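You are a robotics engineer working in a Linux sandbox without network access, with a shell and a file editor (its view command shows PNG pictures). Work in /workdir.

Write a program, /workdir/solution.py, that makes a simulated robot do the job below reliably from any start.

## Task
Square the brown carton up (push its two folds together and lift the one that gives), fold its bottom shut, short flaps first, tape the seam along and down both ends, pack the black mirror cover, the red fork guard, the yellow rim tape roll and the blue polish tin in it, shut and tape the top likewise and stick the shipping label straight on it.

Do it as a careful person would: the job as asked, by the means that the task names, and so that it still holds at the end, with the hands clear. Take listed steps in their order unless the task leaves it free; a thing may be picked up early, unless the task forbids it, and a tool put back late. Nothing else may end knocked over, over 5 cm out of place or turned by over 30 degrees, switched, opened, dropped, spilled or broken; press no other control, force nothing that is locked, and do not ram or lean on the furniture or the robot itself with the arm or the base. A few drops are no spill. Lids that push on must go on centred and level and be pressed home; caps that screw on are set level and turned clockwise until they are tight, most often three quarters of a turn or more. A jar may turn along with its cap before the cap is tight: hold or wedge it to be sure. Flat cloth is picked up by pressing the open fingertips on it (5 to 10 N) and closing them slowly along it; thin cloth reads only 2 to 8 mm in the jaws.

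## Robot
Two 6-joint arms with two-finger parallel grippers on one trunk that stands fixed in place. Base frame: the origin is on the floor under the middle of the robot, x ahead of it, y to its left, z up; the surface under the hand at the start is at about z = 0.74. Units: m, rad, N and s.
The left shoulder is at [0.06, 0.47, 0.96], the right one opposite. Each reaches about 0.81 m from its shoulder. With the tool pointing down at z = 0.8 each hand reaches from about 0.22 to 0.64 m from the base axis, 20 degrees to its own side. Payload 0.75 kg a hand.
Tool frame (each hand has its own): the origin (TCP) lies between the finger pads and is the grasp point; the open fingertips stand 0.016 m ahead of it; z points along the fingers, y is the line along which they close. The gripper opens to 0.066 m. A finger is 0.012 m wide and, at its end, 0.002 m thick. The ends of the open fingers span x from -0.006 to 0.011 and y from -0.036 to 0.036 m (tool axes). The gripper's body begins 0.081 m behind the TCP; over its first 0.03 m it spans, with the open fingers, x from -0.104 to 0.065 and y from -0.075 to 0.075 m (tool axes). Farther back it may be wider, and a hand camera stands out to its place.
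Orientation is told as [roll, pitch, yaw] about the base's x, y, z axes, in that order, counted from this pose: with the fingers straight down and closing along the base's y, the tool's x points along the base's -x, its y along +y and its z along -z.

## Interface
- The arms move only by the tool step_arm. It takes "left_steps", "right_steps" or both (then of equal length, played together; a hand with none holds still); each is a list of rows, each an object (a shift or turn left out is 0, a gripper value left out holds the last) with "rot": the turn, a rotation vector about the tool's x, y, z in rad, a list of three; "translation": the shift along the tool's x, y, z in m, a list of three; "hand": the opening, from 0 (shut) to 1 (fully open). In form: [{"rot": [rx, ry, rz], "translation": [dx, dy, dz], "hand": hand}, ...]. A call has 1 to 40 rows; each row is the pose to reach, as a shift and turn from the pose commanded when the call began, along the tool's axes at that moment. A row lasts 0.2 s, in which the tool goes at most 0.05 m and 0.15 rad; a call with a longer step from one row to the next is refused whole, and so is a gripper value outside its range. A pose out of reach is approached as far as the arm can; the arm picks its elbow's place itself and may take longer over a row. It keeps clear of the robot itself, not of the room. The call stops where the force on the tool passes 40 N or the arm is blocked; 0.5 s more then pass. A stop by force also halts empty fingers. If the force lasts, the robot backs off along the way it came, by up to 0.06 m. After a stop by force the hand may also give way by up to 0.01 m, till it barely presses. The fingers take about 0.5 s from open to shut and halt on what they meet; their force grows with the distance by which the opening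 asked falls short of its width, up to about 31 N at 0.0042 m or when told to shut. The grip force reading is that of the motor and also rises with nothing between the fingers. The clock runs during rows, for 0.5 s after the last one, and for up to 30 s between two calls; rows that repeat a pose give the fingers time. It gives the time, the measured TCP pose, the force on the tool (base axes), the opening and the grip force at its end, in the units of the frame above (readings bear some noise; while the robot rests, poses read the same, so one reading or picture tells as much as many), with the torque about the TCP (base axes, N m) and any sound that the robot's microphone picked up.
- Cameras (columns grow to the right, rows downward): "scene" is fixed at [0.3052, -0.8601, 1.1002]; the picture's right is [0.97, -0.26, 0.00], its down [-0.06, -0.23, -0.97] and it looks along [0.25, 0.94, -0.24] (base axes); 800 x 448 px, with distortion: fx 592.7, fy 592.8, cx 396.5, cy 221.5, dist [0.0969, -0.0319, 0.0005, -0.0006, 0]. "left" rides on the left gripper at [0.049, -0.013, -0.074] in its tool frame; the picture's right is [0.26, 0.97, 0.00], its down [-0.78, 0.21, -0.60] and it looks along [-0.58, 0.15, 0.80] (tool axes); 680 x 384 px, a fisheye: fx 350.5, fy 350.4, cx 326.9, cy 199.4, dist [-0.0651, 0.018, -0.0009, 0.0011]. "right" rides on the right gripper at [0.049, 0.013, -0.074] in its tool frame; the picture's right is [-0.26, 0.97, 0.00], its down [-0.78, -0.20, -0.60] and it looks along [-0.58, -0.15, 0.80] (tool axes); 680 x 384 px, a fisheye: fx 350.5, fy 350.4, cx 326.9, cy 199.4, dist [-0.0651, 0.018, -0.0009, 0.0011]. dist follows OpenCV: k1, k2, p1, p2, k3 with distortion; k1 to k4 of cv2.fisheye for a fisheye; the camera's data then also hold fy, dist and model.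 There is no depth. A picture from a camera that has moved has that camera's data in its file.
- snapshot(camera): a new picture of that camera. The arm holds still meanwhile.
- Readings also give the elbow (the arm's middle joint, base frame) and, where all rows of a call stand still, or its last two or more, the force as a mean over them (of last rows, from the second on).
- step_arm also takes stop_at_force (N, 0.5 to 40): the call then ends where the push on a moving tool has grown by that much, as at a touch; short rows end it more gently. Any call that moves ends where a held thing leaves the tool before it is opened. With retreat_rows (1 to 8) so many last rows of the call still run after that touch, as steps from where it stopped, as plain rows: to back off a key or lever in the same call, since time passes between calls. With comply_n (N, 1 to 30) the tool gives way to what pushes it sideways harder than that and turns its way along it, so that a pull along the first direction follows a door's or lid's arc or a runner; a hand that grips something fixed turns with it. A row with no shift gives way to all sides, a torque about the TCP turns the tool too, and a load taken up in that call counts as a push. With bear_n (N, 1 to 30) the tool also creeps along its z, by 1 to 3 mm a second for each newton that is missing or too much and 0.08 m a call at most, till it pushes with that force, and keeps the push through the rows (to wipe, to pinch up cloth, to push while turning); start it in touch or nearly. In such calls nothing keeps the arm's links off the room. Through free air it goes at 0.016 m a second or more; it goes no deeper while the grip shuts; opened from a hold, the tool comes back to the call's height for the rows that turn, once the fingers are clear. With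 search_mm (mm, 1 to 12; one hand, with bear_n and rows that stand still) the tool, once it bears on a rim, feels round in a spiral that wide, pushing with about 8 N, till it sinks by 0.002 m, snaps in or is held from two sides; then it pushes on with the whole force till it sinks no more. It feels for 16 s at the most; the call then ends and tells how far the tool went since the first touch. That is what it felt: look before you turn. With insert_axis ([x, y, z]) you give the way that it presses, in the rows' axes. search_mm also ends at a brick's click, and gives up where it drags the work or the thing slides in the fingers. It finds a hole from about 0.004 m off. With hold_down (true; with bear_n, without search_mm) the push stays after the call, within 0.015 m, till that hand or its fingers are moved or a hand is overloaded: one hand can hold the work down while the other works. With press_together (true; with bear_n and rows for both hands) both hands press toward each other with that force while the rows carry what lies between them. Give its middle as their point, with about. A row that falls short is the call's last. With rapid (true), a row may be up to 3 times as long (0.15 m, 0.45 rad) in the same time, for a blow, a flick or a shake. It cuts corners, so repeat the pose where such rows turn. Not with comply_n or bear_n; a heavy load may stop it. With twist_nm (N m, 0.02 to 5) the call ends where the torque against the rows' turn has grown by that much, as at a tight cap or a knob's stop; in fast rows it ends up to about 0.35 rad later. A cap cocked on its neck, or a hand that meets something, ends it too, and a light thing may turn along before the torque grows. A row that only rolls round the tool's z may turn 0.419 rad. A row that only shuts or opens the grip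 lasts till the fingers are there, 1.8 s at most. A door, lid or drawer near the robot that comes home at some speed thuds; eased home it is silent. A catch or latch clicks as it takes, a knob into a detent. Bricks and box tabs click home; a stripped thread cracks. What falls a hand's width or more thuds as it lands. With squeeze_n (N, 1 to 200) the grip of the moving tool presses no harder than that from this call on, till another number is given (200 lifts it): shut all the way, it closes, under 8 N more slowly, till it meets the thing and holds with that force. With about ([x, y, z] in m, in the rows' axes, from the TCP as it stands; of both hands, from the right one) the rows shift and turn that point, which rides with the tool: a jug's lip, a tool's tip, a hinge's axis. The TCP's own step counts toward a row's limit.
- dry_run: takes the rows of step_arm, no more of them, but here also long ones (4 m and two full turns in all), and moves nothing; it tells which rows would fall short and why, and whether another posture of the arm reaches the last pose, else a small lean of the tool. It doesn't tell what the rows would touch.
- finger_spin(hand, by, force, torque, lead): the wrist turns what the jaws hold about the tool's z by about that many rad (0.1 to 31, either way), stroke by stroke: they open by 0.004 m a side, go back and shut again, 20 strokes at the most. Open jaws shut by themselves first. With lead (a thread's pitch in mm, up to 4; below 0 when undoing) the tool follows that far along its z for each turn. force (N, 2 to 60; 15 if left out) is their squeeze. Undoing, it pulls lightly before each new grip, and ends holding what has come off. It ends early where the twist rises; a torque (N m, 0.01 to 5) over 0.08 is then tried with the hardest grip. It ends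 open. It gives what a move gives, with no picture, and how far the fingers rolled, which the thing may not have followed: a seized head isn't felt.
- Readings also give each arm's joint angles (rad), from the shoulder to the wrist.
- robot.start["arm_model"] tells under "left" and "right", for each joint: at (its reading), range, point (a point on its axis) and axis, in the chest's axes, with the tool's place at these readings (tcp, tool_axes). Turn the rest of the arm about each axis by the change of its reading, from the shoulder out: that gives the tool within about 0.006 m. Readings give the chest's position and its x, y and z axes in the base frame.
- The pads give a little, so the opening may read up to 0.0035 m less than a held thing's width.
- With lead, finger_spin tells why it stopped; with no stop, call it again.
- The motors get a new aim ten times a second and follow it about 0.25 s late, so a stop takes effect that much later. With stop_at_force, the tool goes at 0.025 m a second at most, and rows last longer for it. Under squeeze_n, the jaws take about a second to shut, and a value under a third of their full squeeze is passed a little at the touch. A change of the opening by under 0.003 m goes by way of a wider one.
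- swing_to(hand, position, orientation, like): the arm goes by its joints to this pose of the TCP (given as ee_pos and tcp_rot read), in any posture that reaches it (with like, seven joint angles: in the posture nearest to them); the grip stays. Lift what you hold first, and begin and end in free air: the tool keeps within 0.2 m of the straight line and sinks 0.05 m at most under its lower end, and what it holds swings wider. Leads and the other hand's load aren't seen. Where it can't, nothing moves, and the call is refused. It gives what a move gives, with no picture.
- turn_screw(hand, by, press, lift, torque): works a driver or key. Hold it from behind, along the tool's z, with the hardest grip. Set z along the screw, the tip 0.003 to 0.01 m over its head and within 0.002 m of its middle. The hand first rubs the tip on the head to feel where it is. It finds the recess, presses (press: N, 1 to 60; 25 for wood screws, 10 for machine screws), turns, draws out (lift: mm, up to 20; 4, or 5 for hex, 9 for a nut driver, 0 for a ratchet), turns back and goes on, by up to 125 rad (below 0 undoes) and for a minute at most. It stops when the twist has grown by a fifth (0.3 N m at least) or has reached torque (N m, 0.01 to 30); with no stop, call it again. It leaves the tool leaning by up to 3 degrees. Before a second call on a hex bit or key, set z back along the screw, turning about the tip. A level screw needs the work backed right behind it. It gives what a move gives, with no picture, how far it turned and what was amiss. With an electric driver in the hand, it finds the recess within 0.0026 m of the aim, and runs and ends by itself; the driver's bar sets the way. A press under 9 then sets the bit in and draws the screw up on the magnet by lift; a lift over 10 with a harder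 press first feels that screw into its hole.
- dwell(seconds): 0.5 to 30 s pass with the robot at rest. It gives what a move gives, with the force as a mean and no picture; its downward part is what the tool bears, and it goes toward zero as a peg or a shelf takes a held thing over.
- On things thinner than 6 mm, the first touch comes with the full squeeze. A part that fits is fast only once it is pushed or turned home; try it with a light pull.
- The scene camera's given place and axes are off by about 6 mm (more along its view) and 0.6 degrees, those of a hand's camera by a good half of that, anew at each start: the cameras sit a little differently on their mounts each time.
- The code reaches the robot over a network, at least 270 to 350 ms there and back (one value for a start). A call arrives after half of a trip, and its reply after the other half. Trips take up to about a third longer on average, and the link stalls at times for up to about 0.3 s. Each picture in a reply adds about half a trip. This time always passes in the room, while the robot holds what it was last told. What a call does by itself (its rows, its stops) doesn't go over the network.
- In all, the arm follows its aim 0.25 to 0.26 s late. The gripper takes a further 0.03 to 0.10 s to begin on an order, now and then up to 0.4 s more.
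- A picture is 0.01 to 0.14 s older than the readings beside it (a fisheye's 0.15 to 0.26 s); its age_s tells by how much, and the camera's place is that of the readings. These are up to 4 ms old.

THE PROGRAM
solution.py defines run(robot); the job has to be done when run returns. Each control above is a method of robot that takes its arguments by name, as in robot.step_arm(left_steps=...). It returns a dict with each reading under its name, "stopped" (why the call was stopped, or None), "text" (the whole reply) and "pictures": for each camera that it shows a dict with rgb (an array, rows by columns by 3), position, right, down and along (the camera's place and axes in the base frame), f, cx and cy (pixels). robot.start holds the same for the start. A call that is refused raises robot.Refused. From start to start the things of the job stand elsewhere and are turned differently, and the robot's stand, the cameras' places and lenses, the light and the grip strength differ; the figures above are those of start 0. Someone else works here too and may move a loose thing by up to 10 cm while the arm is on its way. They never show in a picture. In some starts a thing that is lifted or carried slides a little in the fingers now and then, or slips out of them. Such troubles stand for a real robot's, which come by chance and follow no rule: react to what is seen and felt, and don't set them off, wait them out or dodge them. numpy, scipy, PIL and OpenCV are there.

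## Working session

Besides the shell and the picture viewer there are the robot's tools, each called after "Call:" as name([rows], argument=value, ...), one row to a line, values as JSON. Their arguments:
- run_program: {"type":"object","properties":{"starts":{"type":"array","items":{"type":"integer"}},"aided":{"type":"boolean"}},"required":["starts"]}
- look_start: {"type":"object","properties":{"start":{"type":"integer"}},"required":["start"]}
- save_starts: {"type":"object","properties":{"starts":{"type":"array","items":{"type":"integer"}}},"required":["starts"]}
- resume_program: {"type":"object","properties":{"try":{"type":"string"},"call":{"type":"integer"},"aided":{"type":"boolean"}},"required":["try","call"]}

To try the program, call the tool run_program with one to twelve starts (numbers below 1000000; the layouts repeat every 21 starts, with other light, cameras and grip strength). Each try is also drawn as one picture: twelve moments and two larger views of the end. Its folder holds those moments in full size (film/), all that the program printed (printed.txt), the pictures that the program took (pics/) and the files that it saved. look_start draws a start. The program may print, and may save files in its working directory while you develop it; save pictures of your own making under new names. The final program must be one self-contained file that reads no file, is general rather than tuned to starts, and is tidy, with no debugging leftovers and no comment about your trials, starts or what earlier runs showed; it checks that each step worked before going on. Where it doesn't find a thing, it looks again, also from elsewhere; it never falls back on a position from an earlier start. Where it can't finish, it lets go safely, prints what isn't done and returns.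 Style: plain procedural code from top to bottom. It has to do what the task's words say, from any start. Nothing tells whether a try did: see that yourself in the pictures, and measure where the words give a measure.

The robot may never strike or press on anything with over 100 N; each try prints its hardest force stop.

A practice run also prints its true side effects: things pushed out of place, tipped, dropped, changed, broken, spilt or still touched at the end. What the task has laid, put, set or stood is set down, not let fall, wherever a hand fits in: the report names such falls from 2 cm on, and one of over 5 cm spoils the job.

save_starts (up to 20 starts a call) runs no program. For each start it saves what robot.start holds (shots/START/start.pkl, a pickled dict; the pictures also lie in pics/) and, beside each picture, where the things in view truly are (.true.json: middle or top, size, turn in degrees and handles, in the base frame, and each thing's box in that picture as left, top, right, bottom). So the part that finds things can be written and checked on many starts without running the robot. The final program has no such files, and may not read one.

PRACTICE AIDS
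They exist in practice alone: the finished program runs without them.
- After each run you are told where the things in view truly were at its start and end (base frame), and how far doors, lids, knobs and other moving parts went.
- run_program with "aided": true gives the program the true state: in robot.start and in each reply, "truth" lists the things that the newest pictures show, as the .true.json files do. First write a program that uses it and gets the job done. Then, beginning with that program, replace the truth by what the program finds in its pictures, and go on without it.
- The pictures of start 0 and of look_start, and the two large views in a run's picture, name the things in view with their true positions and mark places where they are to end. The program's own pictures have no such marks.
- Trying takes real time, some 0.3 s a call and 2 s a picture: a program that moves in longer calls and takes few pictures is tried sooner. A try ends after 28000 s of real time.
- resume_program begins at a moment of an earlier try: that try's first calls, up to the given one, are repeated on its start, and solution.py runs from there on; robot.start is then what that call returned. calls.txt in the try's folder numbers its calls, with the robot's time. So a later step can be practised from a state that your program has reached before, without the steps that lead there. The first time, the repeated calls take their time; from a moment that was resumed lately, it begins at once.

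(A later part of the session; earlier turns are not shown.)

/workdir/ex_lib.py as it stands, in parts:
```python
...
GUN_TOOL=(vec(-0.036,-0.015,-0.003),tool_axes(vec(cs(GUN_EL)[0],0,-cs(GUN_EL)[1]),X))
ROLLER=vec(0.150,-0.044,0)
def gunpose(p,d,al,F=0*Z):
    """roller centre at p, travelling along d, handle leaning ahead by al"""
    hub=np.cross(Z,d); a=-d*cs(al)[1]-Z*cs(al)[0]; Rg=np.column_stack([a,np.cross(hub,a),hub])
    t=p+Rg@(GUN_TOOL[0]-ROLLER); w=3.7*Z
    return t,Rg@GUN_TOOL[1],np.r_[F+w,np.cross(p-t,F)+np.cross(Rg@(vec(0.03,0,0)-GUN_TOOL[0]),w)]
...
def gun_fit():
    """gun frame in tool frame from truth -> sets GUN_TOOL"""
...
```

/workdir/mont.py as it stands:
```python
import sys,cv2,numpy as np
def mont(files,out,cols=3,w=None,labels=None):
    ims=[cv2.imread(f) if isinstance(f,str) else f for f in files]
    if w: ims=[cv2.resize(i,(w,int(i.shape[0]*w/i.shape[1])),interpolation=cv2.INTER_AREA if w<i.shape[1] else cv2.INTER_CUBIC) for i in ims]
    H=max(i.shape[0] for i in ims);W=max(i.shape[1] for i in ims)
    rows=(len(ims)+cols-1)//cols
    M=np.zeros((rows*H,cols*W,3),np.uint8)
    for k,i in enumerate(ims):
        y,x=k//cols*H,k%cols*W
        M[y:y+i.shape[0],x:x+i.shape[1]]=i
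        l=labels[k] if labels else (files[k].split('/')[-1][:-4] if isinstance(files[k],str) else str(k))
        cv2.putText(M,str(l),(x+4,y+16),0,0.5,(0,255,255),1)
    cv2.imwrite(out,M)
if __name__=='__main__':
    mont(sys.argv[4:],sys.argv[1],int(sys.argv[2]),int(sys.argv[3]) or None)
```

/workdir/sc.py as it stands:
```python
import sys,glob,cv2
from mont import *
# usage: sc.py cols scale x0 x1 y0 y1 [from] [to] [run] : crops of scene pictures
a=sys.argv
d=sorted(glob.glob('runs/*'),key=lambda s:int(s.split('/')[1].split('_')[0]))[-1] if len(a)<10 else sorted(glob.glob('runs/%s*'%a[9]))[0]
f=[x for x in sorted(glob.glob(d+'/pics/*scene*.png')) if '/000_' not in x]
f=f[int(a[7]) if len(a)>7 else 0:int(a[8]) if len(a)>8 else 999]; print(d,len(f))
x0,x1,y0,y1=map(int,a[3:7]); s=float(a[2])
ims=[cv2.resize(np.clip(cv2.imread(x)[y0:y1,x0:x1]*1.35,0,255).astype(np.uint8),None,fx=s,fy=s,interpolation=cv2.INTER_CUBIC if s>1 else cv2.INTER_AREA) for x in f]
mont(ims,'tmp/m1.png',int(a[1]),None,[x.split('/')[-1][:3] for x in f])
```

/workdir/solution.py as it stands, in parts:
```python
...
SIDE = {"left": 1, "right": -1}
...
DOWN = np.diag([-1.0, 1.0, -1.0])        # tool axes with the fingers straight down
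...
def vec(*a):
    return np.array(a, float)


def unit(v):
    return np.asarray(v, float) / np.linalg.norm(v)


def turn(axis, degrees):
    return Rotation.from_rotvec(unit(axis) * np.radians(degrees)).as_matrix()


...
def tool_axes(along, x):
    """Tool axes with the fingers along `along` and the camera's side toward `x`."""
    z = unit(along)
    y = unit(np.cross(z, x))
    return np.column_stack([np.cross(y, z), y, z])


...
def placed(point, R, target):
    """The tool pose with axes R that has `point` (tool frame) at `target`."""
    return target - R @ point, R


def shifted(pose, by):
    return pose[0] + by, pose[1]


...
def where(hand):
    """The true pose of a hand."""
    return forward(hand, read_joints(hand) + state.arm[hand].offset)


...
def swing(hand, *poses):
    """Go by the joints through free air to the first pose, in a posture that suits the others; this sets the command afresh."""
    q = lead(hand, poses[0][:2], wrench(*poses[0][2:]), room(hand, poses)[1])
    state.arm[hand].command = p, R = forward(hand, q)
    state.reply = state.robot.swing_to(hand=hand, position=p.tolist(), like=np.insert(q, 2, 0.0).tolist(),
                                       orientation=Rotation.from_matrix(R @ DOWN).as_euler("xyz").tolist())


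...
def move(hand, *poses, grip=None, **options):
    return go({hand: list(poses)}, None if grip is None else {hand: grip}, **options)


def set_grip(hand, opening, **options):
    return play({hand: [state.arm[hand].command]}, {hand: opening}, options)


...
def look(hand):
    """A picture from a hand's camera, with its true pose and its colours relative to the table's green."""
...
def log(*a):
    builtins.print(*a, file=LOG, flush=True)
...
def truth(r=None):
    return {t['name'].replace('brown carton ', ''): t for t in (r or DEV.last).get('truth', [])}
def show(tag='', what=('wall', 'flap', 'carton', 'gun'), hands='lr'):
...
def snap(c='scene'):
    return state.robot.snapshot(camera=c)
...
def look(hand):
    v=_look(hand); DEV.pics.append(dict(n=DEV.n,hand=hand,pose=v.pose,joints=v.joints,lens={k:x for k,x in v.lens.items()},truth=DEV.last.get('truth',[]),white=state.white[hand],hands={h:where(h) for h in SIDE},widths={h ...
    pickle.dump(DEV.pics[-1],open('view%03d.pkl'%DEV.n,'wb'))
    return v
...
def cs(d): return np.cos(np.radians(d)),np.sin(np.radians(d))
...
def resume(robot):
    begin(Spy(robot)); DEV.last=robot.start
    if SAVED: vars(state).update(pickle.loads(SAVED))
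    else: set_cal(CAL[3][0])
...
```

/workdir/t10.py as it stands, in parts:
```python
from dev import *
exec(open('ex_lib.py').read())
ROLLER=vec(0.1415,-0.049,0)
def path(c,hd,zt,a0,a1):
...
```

View /workdir/tmp/m1.png

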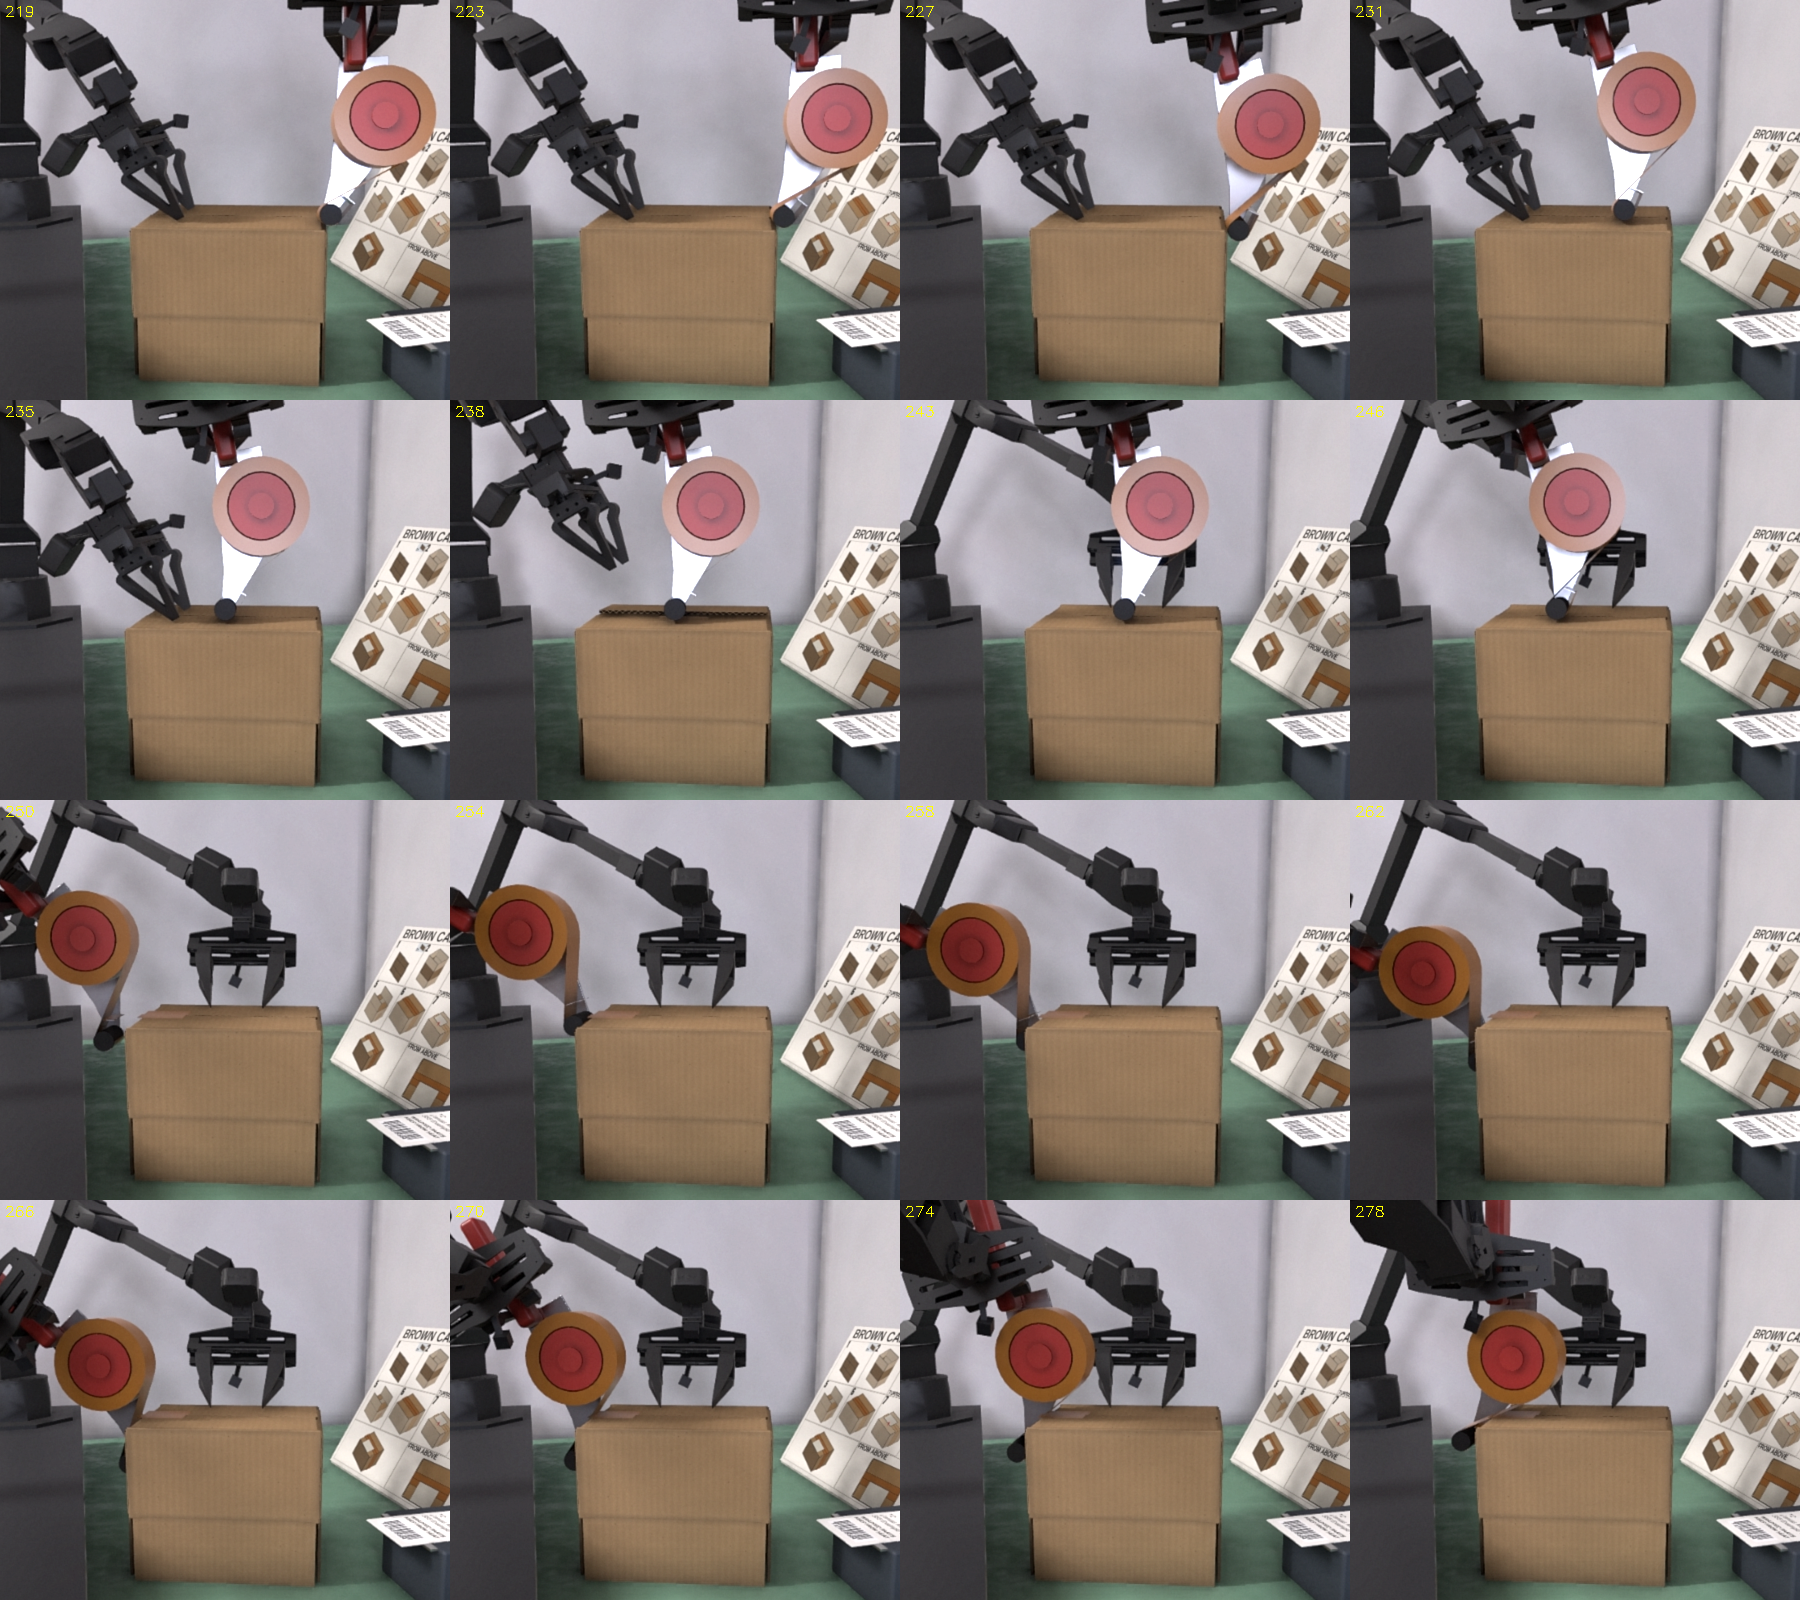

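```bash
cd /workdir && ls runs/032_start3/pics | grep png | tr '\n' ' '; python3 - <<'E'
from mont import *
import glob
f=sorted(glob.glob('runs/032_start3/pics/*right.png'))[-8:]+sorted(glob.glob('runs/033_start3/pics/*right.png'))[-2:]+sorted(glob.glob('runs/032_start3/pics/*left.png'))[-2:]
mont(f,'tmp/m1.png',3,600)
E
```

```text
186_right.png 187_right.png 190_right.png 194_scene.png 196_left.png 197_scene.png 198_right.png 200_left.png 201_scene.png 202_right.png 204_left.png 205_scene.png 206_right.png 208_left.png 209_scene.png 210_right.png 212_left.png 213_scene.png 214_right.png 216_left.png 217_scene.png 218_right.png 220_left.png 221_scene.png 222_right.png 224_left.png 225_scene.png 226_right.png 
```

View /workdir/tmp/m1.png

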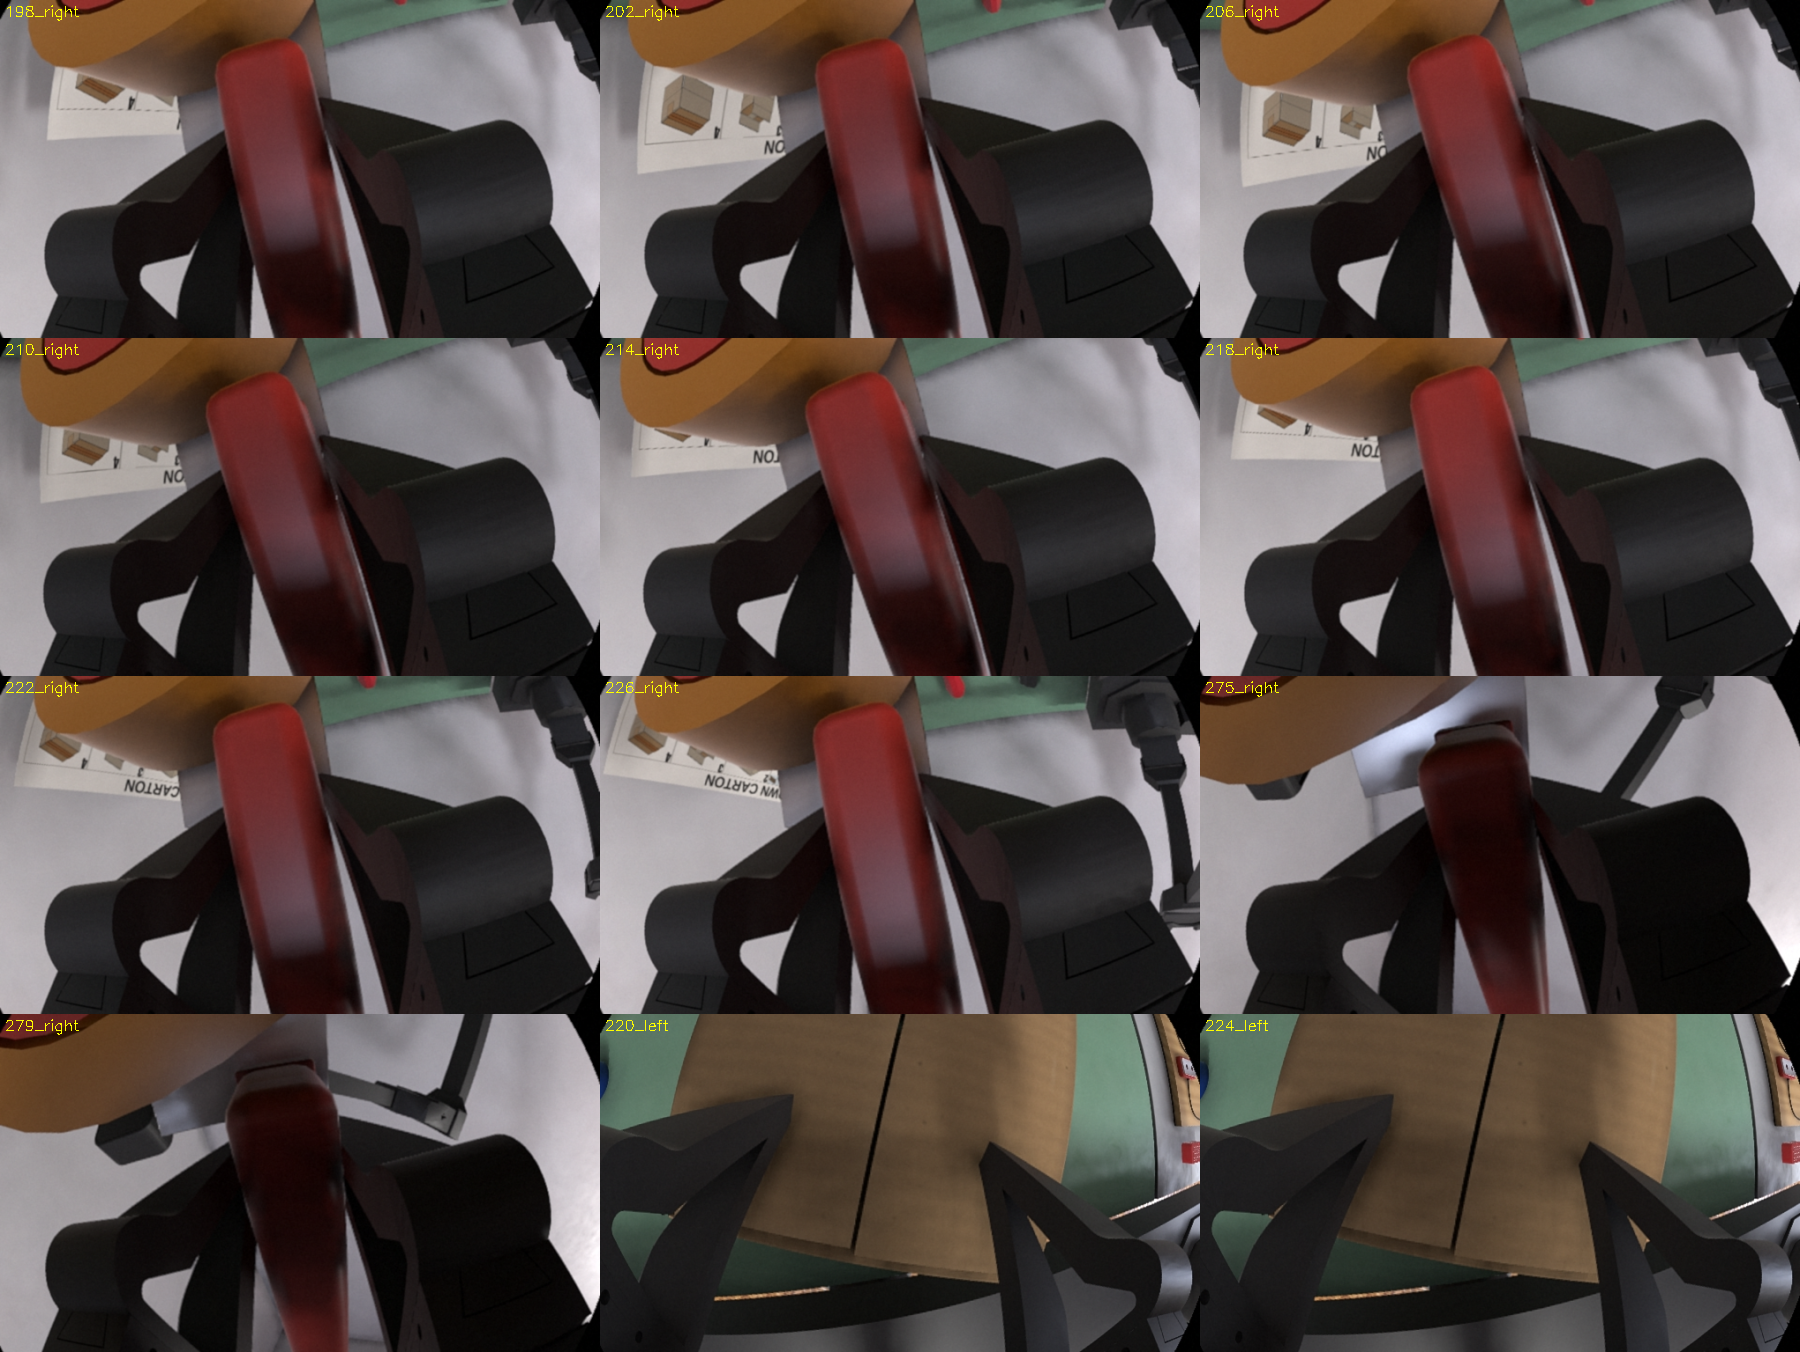

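```bash
cd /workdir && cat runs/029_start3/solution.py | sed -n '/^def run/,$p' | head -30; python3 - <<'E'
import re
s=open('ex_lib.py').read()
s=s.replace("ROLLER=vec(0.150,-0.044,0)","ROLLER=vec(0.1415,-0.049,0)")
s+='''
def gun_true():
    t=truth().get('red tape gun')
    if not t: return None
    p,R=where('right'); c=np.array(t['centre']); v=unit(c-np.array(t['handles'][0]))
    b0=R[:,1]*np.sign(R[:,1]@v); hub=unit(np.cross(v,b0)); a=turn(hub,-10.5)@v
    Rg=np.column_stack([a,np.cross(hub,a),hub]); at=R.T@a
    return c+Rg@ROLLER,np.degrees(np.arctan2(at[0],at[2])),np.degrees(np.arcsin(a@b0)),np.degrees(np.arcsin(hub[2]))
'''
open('ex_lib.py','w').write(s)
E
cat > exp.py <<'E'
def run(robot):
    resume(robot)
    W=('bottom flap','carton')
    c=vec(0.357,-0.034,0.9205); d=turn(Z,160)@X; n=np.cross(d,Z); e=c-d*0.1085; f=c+d*0.1085; r=0.012
    for h,s in SIDE.items(): swing(h,(vec(0.33,0.3*s,1.02),DOWN))
    g=vec(0.364,-0.271,0.769); Rg=turn(Z,10)
    def pick(el,h=0): return g+Rg@vec(-0.036,-0.018,-0.006+h),Rg@tool_axes(vec(cs(el)[0],0,-cs(el)[1]),X)
    swing('right',pick(80,0.12),pick(80)); move('right',pick(80,0.03),grip=1); move('right',pick(80),pace=0.012)
    set_grip('right',0,squeeze_n=12); look('right'); gun_fit()
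    move('right',(*pick(80,0.04),2*Z),(*pick(80,0.15),3.7*Z),pace=0.012,rest=2); look('right'); snap(); gun_fit()
    set_grip('right',0,squeeze_n=200); look('right'); gun_fit()
    def L(h,F=0,at=0.06,yaw=0):
        dd=turn(Z,yaw)@d
        return (*placed(vec(0.0094,0,0.016),tool_axes(-dd*cs(50)[0]-Z*cs(50)[1],dd),c+at*d+h*Z),-F*Z)
    def S(h,F=0,y=0.055): return (*placed(vec(0.0094,0,0.016),tool_axes(-n*cs(35)[0]-Z*cs(35)[1],n),c+y*n+h*Z),-F*Z)
    swing('left',shifted(L(0.1),0.05*n),L(0)); move('left',L(0.05),grip=1); move('left',L(0,3),L(0,12),pace=0.012); look('left'); snap(); show('hold',W)
    P=gunpose(e-d*0.05+0.06*Z-0.08*n,d,0); swing('right',P,gunpose(e,d,0),gunpose(f,d,50))
    def step(tag,*P,pace=0.01,fit=False):
        ok=move('right',*P,pace=pace,rest=2); look('left'); snap(); show(tag,W,'r'); look('right')
        p,el,sk,tl=gun_true(); log('      roller d %.0f n %.0f z %.0f  el %.1f skew %.1f tilt %.1f'%((p-e)@d*1e3,(p-e)@n*1e3,(p-e)[2]*1e3,el,sk,tl))
        if fit: gun_fit()
        if not ok: raise Trouble
    try:
        step('over',gunpose(e-d*0.04+0.03*Z,d,0),pace=0.03,fit=True)
        step('near',gunpose(e-d*0.035-0.055*Z,d,0),pace=0.02)
        step('press',gunpose(e-d*0.0-0.055*Z,d,0,4*d))
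        step('up',gunpose(e-d*0.0-0.01*Z,d,0,4*d))
        step('corner',gunpose(e-d*0.008+0.014*Z,d,0,1*d),gunpose(e+0.006*d+0.014*Z,d,0),gunpose(e+0.008*d+0.01*Z,d,0,-8*Z))
        step('top',gunpose(e+0.09*d+0.01*Z,d,5,-8*Z))
        move('left',L(0),L(0.03,0,0.08),pace=0.01); snap(); show('let go',W)
        move('left',shifted(L(0.04,0,0.06,-45),0.09*n),S(0.03,0,0.07)); move('left',S(0),S(0,12),pace=0.012); snap(); show('side',W)
        step('top',gunpose(e+0.16*d+0.01*Z,d,35,-8*Z))
        step('top',gunpose(f-0.01*d+0.01*Z,d,50,-8*Z))
        step('corner',gunpose(f+0.008*d+0.008*Z,d,50,-3*Z-2*d),gunpose(f+0.008*d-0.01*Z,d,50,-4*d))
        step('down',gunpose(f+0.008*d-0.055*Z,d,50,-4*d))
        for al in (38,26):
            step('cut',gunpose(f+0.008*d-0.055*Z,d,al,-3*d))
        step('off',gunpose(f+0.035*d-0.055*Z,d,30),gunpose(f+0.035*d+0.03*Z,d,30))
        move('left',S(0),S(0.08,0,0.1)); snap(); show('free',W); log(truth().keys())
    except Trouble: pass
E
./mk 027 122
```

```text
def run(robot):
    begin(Spy(robot)); DEV.last=robot.start; set_cal(CAL[3][0])
    move('left',shifted(aim('left'),0.05*Y+0.03*Z))
    move('right',shifted(aim('right'),-0.12*Y))
    g=vec(0.364,-0.271,0.769); a=turn(Z,10)@X; Rg=np.column_stack([a,np.cross(Z,a),Z])
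    def grip(el,at,z): return g+Rg@vec(at,-0.0145,z),Rg@tool_axes(vec(cs(el)[0],0,-cs(el)[1]),X)
    def sh(tag): look('left'); snap(); show(tag,('gun',),'r'); log('    ',truth().get('red tape gun',{}).get('handles'),state.reply['right_moment'])
    c=vec(0.357,-0.034,0.9205); d=turn(Z,160)@X
    path=[gunpose(c-d*0.16-0.03*Z,d,0),gunpose(c+0.012*Z,d,20),gunpose(c+d*0.12-0.06*Z,d,60)]
    P=grip(85,-0.03,-0.008)
    log(room('right',[shifted(P,0.12*Z),P,shifted(P,0.2*Z)]+path))
    swing('right',shifted(P,0.12*Z),P,shifted(P,0.2*Z),*path)
    move('right',shifted(P,0.05*Z),grip=1); look('right'); move('right',P,pace=0.012); sh('down')
    set_grip('right',0); look('right'); sh('grip')
    for h in (0.02,0.04,0.07,0.1,0.15,0.2):
        move('right',(*shifted(P,h*Z),3*Z),pace=0.012,rest=2); sh('lift')
    look('right')no saved state
```

Call:
resume_program(try="027_start3", call=122, aided=true)

```text
start 3: the program ran to its end; ended at 415 s after 77 calls; force stops 0; side effects: ct gun is still touched; picture: runs/035_start3/film.png
truly, at the start (base frame, m): brown carton middle [0.38, 0.145, 0.742], turned -90.0 degrees; black mirror cover middle [0.309, 0.455, 0.755], turned -99.0 degrees; brown carton inside top [0.335, 0.145, 0.818], turned -90.0 degrees; red fork guard middle [0.476, 0.427, 0.753], turned 81.0 degrees; yellow rim tape roll middle [0.571, 0.298, 0.75], turned 113.0 degrees; blue polish tin middle [0.444, 0.308, 0.754], turned 96.0 degrees; shipping label middle [0.535, -0.185, 0.815], turned -90.0 degrees; brown carton back bottom flap middle [0.291, -0.005, 0.751], turned to 0.0 degrees (shut 90.0, open 0.0); brown carton right bottom flap middle [0.295, -0.035, 0.744], turned to -0.0 degrees (shut 90.0, open 0.0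); brown carton back wall middle [0.38, -0.005, 0.751], turned to 178.0 degrees (shut 90.0, open 0.0); brown carton right wall middle [0.38, -0.035, 0.744], turned to 2.0 degrees (shut 90.0, open 0.0); brown carton front bottom flap middle [0.291, 0.145, 0.742], turned to 0.0 degrees (shut 90.0, open 0.0); brown carton left bottom flap middle [0.295, 0.175, 0.748], turned to 0.0 degrees (shut 90.0, open 0.0); brown carton back top flap middle [0.469, -0.005, 0.751], turned to 0.0 degrees (shut 90.0, open 0.0); brown carton right top flap middle [0.465, -0.035, 0.744], turned to -0.0 degrees (shut 90.0, open 0.0); brown carton left wall middle [0.38, 0.175, 0.748], turned to 2.0 degrees (shut 90.0, open 0.0)
truly, at the end (base frame, m): brown carton middle [0.321, 0.086, 0.866], turned 164.0 degrees; black mirror cover middle [0.309, 0.455, 0.755], turned -99.0 degrees; brown carton inside top [0.299, 0.013, 0.911], turned 164.0 degrees; red fork guard middle [0.476, 0.427, 0.753], turned 81.0 degrees; yellow rim tape roll middle [0.571, 0.298, 0.75], turned 113.0 degrees; shipping label middle [0.535, -0.185, 0.815], turned -90.0 degrees; red tape gun middle [0.193, 0.014, 1.092], turned -38.0 degrees; brown carton left bottom flap middle [0.365, -0.007, 0.913], turned to 89.7 degrees (shut 90.0, open 0.0); brown carton front bottom flap middle [0.31, 0.05, 0.917], turned to 89.8 degrees (shut 90.0, open 0.0); brown carton back bottom flap middle [0.289, -0.025, 0.917], turned to 90.0 degrees (shut 90.0, open 0.0); brown carton left wall middle [0.402, -0.018, 0.866], turned to 90.0 degrees (shut 90.0, open 0.0); brown carton right bottom flap middle [0.233, 0.032, 0.913], turned to 89.7 degrees (shut 90.0, open 0.0); brown carton back wall middle [0.278, -0.061, 0.866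], turned to 90.0 degrees (shut 90.0, open 0.0); brown carton left top flap middle [0.402, -0.018, 0.782], turned to 0.0 degrees (shut 90.0, open 0.0); brown carton right wall middle [0.197, 0.042, 0.866], turned to 90.0 degrees (shut 90.0, open 0.0); brown carton back top flap middle [0.278, -0.062, 0.778], turned to -1.5 degrees (shut 90.0, open 0.0)
truly, parts that move: brown carton back bottom flap turns from 90 (shut) to 0 (open) degrees: 0 at the start, 0 to 90.3 on the way, 90 at the end; brown carton right bottom flap turns from 90 (shut) to 0 (open) degrees: -0 at the start, -0 to 90 on the way, 89.7 at the end; brown carton back wall turns from 90 (shut) to 0 (open) degrees: 178 at the start, 90 to 178 on the way, 90 at the end; brown carton right wall turns from 90 (shut) to 0 (open) degrees: 2 at the start, 2 to 90 on the way, 90 at the end; brown carton front bottom flap turns from 90 (shut) to 0 (open) degrees: 0 at the start, 0 to 90.3 on the way, 89.8 at the end; brown carton left bottom flap turns from 90 (shut) to 0 (open) degrees: 0 at the start, 0 to 90 on the way, 89.7 at the end; brown carton back top flap turns from 90 (shut) to 0 (open) degrees: 0 at the start, -2.2 to 2.4 on the way, -1.5 at the end; brown carton right top flap turns from 90 (shut) to 0 (open) degrees: -0 at the start, -0 to -0 on the way, 0 at the end
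```

```bash
cd /workdir && ./lg 200; python3 sc.py 5 0.8 130 600 0 420
```

```text
/workdir/runs/035_start3
   gun el 80.2 skew 11.7 [-39.7 -14.8  -7.8] roller [ 0.513 -0.297  0.769]
   gun el 42.3 skew 9.2 [-46.6 -12.6  -7.5] roller [ 0.486 -0.304  0.801]
   gun el 42.0 skew 9.7 [-46.1 -13.5  -7.4] roller [ 0.486 -0.302  0.803]
#139 hold L e[-2 -1 -2] F[ 1 -3 14] w66 R e[-1  1  1] F[ 2  1 -6] w22 | BBF 90, carton [0.385, 0.039, 0.866] y160 t90, FBF 90, LBF 90, RBF 90
#143 over R e[-3  1  2] F[-7 -4 -7] w22 | BBF 90, carton [0.385, 0.039, 0.866] y160 t90, FBF 90, LBF 90, RBF 90
      roller d -41 n -11 z 21  el 41.7 skew 0.1 tilt -0.6
   gun el 41.7 skew 10.6 [-57.1 -16.5 -20.3] roller [ 0.494 -0.095  0.941]
#147 near R e[ 1  1 -5] F[10  7  0] w22 | BBF 90, carton [0.385, 0.039, 0.866] y160 t90, FBF 90, LBF 90, RBF 90
      roller d -35 n 3 z -59  el 41.1 skew -0.0 tilt -0.4
#151 press R e[ 2  0 -3] F[13  3 -1] w23 | BBF 90, carton [0.385, 0.04, 0.866] y160 t90, FBF 90, LBF 90, RBF 90
      roller d -14 n 5 z -60  el 41.1 skew 6.2 tilt -0.6
   !! #153 ['heard: rip']
#155 up R e[-1  0  3] F[-2 -8 -8] w23 | BBF 90, carton [0.385, 0.04, 0.867] y160 t90, FBF 90, LBF 90, RBF 90
      roller d -14 n 4 z -9  el 41.2 skew 6.6 tilt -0.7
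   !! #157 ['heard: rip']
#159 corner R e[ 11  -8 -17] F[5 0 0] w22 | BBF 90, carton [0.385, 0.04, 0.866] y160 t90, FBF 90, LBF 90, RBF 90
      roller d -12 n -11 z -9  el 41.6 skew 0.2 tilt 2.1
#163 top R e[ 37 -26 -18] F[17  3 -2] w25 | BBF 90, carton [0.379, 0.035, 0.87] y159 t90, FBF 90, LBF 90, RBF 90
      roller d -6 n -26 z -7  el 43.6 skew 10.4 tilt 4.6
#166 let go L e[ 0  1 -5] F[ 2 -6 -1] w66 R e[ 10  -6 -20] F[ 8  5 -1] w22 | BBF 89, carton [0.317, 0.086, 0.874] y165 t90, FBF 90, LBF 89, RBF 89
#169 side L e[ 0  1 -3] F[ 3 -2 17] w66 R e[ 11  -7 -20] F[ 8  4 -1] w22 | BBF 89, carton [0.321, 0.082, 0.866] y163 t90, FBF 90, LBF 90, RBF 90
   !! #170 ['heard: snap']
#172 top R e[ 2 -2 -5] F[ 0 -5  1] w23 | BBF 90, carton [0.321, 0.082, 0.866] y163 t90, FBF 90, LBF 90, RBF 90
      roller d 139 n -23 z 12  el 48.4 skew 6.1 tilt 5.3
#176 top R e[ 1 -1 -6] F[ 2 -5  1] w23 | BBF 90, carton [0.321, 0.082, 0.866] y163 t90, FBF 90, LBF 90, RBF 90
      roller d 192 n -22 z 13  el 48.2 skew 6.4 tilt 3.4
#180 corner R e[19 -3  7] F[ 0  1 -1] w22 | BBF 90, carton [0.321, 0.082, 0.866] y163 t90, FBF 90, LBF 90, RBF 90
      roller d 185 n -21 z 12  el 48.3 skew 2.0 tilt 5.9
#184 down R e[22 -1 19] F[-1  2  8] w24 | BBF 90, carton [0.321, 0.082, 0.866] y163 t90, FBF 90, LBF 90, RBF 90
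      roller d 164 n -36 z 13  el 54.9 skew 9.0 tilt 8.8
#188 cut R e[15  0 19] F[-1  7  5] w25 | BBF 90, carton [0.321, 0.082, 0.866] y163 t90, FBF 90, LBF 90, RBF 90
      roller d 160 n -46 z 11  el 58.5 skew 11.1 tilt 12.4
#192 cut R e[12 -2 23] F[-1  7  7] w24 | BBF 90, carton [0.321, 0.083, 0.866] y163 t90, FBF 90, LBF 90, RBF 90
      roller d 211 n -97 z -19  el 72.4 skew -5.2 tilt 24.7
#196 off R e[-1  0 -1] F[-1 -6 -8] w19 | BBF 90, carton [0.322, 0.086, 0.866] y163 t90, FBF 90, LBF 90, RBF 90
      roller d 259 n -32 z 24  el 50.0 skew -4.0 tilt 7.2
#199 free L e[ 1 -1 -4] F[ 0 -1 -3] w66 R e[-2  1  0] F[ 0 -5 -7] w19 | BBF 90, carton [0.321, 0.086, 0.866] y164 t90, FBF 89, LBF 89, RBF 89
dict_keys(['brown carton', 'black mirror cover', 'inside', 'red fork guard', 'yellow rim tape roll', 'shipping label', 'red tape gun', 'left bottom flap', 'front bottom flap', 'back bottom flap', 'lef
runs/035_start3 18
```

View /workdir/tmp/m1.png

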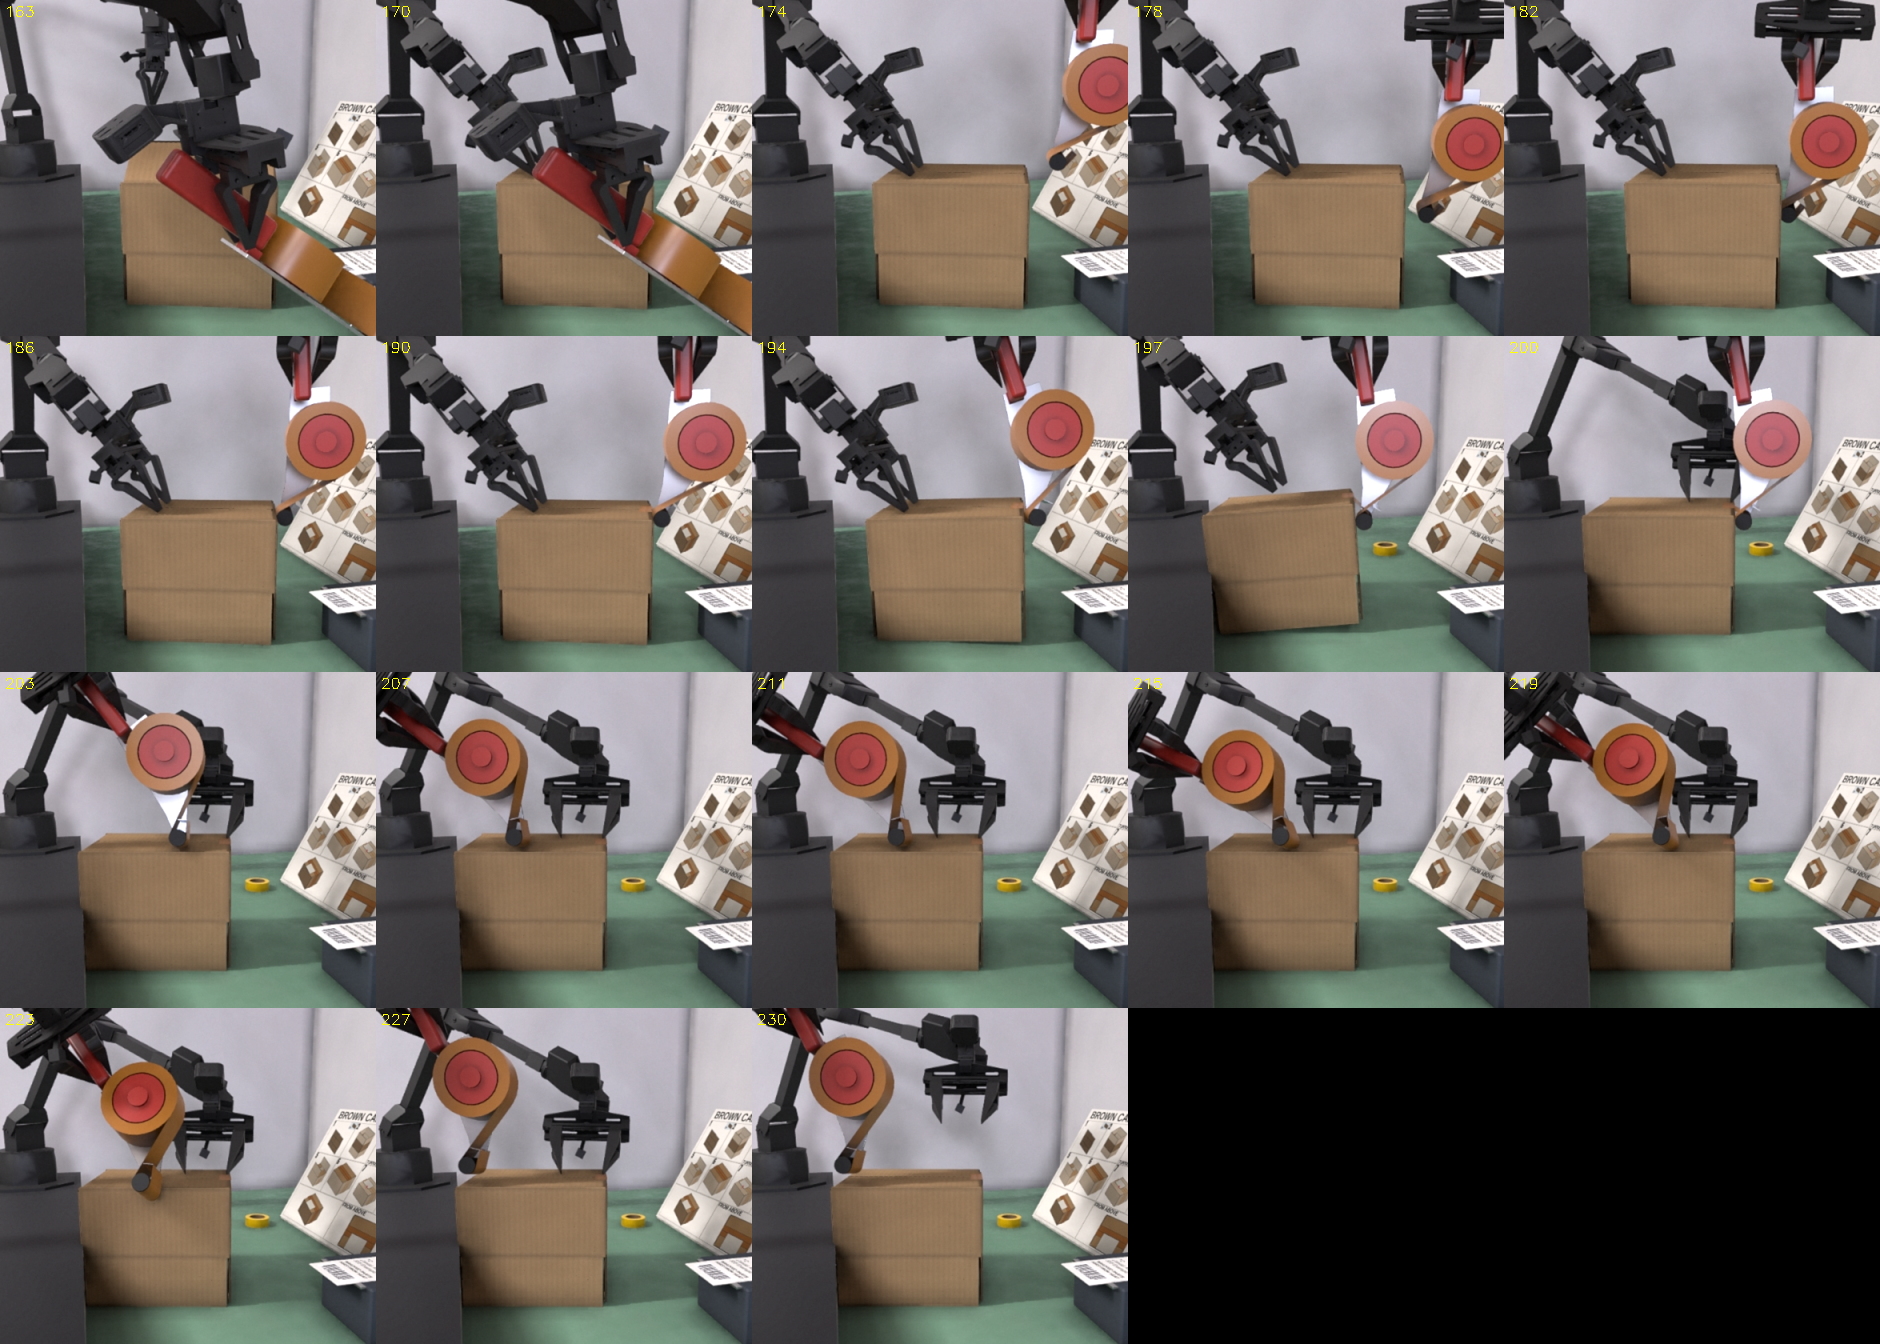

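```bash
cd /workdir
cat > exp.py <<'E'
def run(robot):
    global GUN_TOOL
    resume(robot)
    W=('bottom flap','carton')
    c=vec(0.357,-0.034,0.9205); d=turn(Z,160)@X; n=np.cross(d,Z); e=c-d*0.1085; f=c+d*0.1085; r=0.012
    def L(h,F=0,at=0.06,yaw=0):
        dd=turn(Z,yaw)@d
        return (*placed(vec(0.0094,0,0.016),tool_axes(-dd*cs(50)[0]-Z*cs(50)[1],dd),c+at*d+h*Z),-F*Z)
    def S(h,F=0,y=0.055): return (*placed(vec(0.0094,0,0.016),tool_axes(-n*cs(35)[0]-Z*cs(35)[1],n),c+y*n+h*Z),-F*Z)
    def step(tag,*P,pace=0.01,fit=False):
        ok=move('right',*P,pace=pace,rest=2); look('left'); snap(); show(tag,W,'r'); look('right')
        p,el,sk,tl=gun_true(); log('      roller d %.0f n %.0f z %.0f  el %.1f skew %.1f tilt %.1f'%((p-e)@d*1e3,(p-e)@n*1e3,(p-e)[2]*1e3,el,sk,tl))
        if fit: gun_fit()
        if not ok: raise Trouble
    look('right'); gun_fit()
    try:
        step('press',gunpose(e-d*0.0-0.055*Z,d,0,4*d))
        step('up',gunpose(e-d*0.0-0.01*Z,d,0,4*d))
        step('corner',gunpose(e+0.002*Z,d,0,3*d))
        step('corner',gunpose(e+0.012*Z,d,0,3*d))
        step('corner',gunpose(e+0.02*d+0.012*Z,d,0,2*d-2*Z))
        step('top',gunpose(e+0.045*d+0.012*Z,d,0,2*d-6*Z))
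        step('top',gunpose(e+0.08*d+0.012*Z,d,5,2*d-6*Z))
        move('left',L(0),L(0.03,0,0.08),pace=0.01); snap(); show('let go',W)
        move('left',shifted(L(0.04,0,0.06,-45),0.09*n),S(0.03,0,0.07)); move('left',S(0),S(0,12),pace=0.012); snap(); show('side',W)
        step('top',gunpose(e+0.15*d+0.012*Z,d,35,2*d-6*Z))
        step('top',gunpose(f-0.01*d+0.012*Z,d,50,2*d-6*Z))
        step('corner',gunpose(f+0.012*d+0.008*Z,d,50,2*d-4*Z))
        step('corner',gunpose(f+0.012*d-0.01*Z,d,50,-2*Z))
        step('down',gunpose(f+0.008*d-0.025*Z,d,50,-3*d-2*Z))
        step('down',gunpose(f+0.008*d-0.055*Z,d,50,-4*d-2*Z))
        for al in (38,26):
            step('cut',gunpose(f+0.008*d-0.055*Z,d,al,-3*d))
        step('off',gunpose(f+0.035*d-0.055*Z,d,30),gunpose(f+0.035*d+0.03*Z,d,30))
        move('left',S(0),S(0.08,0,0.1)); snap(); show('free',W)
    except Trouble: pass
E
./mk 035 147
```

```text
(no output)
```

Call:
resume_program(try="035_start3", call=147, aided=true)

```text
start 3: the program ran to its end; ended at 429 s after 72 calls; force stops 0; side effects: ct gun is still touched; picture: runs/036_start3/film.png
truly, at the start (base frame, m): brown carton middle [0.38, 0.145, 0.742], turned -90.0 degrees; black mirror cover middle [0.309, 0.455, 0.755], turned -99.0 degrees; brown carton inside top [0.335, 0.145, 0.818], turned -90.0 degrees; red fork guard middle [0.476, 0.427, 0.753], turned 81.0 degrees; yellow rim tape roll middle [0.571, 0.298, 0.75], turned 113.0 degrees; blue polish tin middle [0.444, 0.308, 0.754], turned 96.0 degrees; shipping label middle [0.535, -0.185, 0.815], turned -90.0 degrees; brown carton back bottom flap middle [0.291, -0.005, 0.751], turned to 0.0 degrees (shut 90.0, open 0.0); brown carton right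 bottom flap middle [0.295, -0.035, 0.744], turned to -0.0 degrees (shut 90.0, open 0.0); brown carton back wall middle [0.38, -0.005, 0.751], turned to 178.0 degrees (shut 90.0, open 0.0); brown carton right wall middle [0.38, -0.035, 0.744], turned to 2.0 degrees (shut 90.0, open 0.0); brown carton front bottom flap middle [0.291, 0.145, 0.742], turned to 0.0 degrees (shut 90.0, open 0.0); brown carton left bottom flap middle [0.295, 0.175, 0.748], turned to 0.0 degrees (shut 90.0, open 0.0); brown carton back top flap middle [0.469, -0.005, 0.751], turned to 0.0 degrees (shut 90.0, open 0.0); brown carton right top flap middle [0.465, -0.035, 0.744], turned to -0.0 degrees (shut 90.0, open 0.0); brown carton left wall middle [0.38, 0.175, 0.748], turned to 2.0 degrees (shut 90.0, open 0.0)
truly, at the end (base frame, m): brown carton middle [0.385, 0.039, 0.866], turned 160.0 degrees; black mirror cover middle [0.309, 0.455, 0.755], turned -99.0 degrees; brown carton inside top [0.359, -0.033, 0.911], turned 160.0 degrees; red fork guard middle [0.476, 0.427, 0.753], turned 81.0 degrees; shipping label middle [0.535, -0.185, 0.815], turned -90.0 degrees; red tape gun middle [0.197, 0.029, 1.091], turned -23.0 degrees; brown carton front bottom flap middle [0.372, 0.003, 0.917], turned to 90.3 degrees (shut 90.0, open 0.0); brown carton left bottom flap middle [0.422, -0.055, 0.913], turned to 90.0 degrees (shut 90.0, open 0.0); brown carton right bottom flap middle [0.293, -0.01, 0.913], turned to 90.0 degrees (shut 90.0, open 0.0); brown carton back bottom flap middle [0.343, -0.068, 0.917], turned to 90.1 degrees (shut 90.0, open 0.0); brown carton left wall middle [0.458, -0.069, 0.866], turned to 88.9 degrees (shut 90.0, open 0.0); brown carton right wall middle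 [0.257, 0.004, 0.866], turned to 88.9 degrees (shut 90.0, open 0.0); brown carton back wall middle [0.33, -0.104, 0.866], turned to 91.1 degrees (shut 90.0, open 0.0); brown carton front top flap middle [0.385, 0.038, 0.778], turned to 1.2 degrees (shut 90.0, open 0.0); brown carton left top flap middle [0.458, -0.069, 0.782], turned to 0.0 degrees (shut 90.0, open 0.0); brown carton right top flap middle [0.257, 0.004, 0.782], turned to 0.0 degrees (shut 90.0, open 0.0)
truly, parts that move: brown carton back bottom flap turns from 90 (shut) to 0 (open) degrees: 0 at the start, 0 to 90.3 on the way, 90.1 at the end; brown carton right bottom flap turns from 90 (shut) to 0 (open) degrees: -0 at the start, -0 to 90 on the way, 90 at the end; brown carton back wall turns from 90 (shut) to 0 (open) degrees: 178 at the start, 91 to 178 on the way, 91.1 at the end; brown carton right wall turns from 90 (shut) to 0 (open) degrees: 2 at the start, 2 to 89 on the way, 88.9 at the end; brown carton front bottom flap turns from 90 (shut) to 0 (open) degrees: 0 at the start, 0 to 90.3 on the way, 90.3 at the end; brown carton left bottom flap turns from 90 (shut) to 0 (open) degrees: 0 at the start, 0 to 90 on the way, 90 at the end; brown carton back top flap turns from 90 (shut) to 0 (open) degrees: 0 at the start, -1.4 to 0.2 on the way, -0.6 at the end; brown carton right top flap turns from 90 (shut) to 0 (open) degrees: -0 at the start, -0 to -0 on the way, 0 at the end
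```

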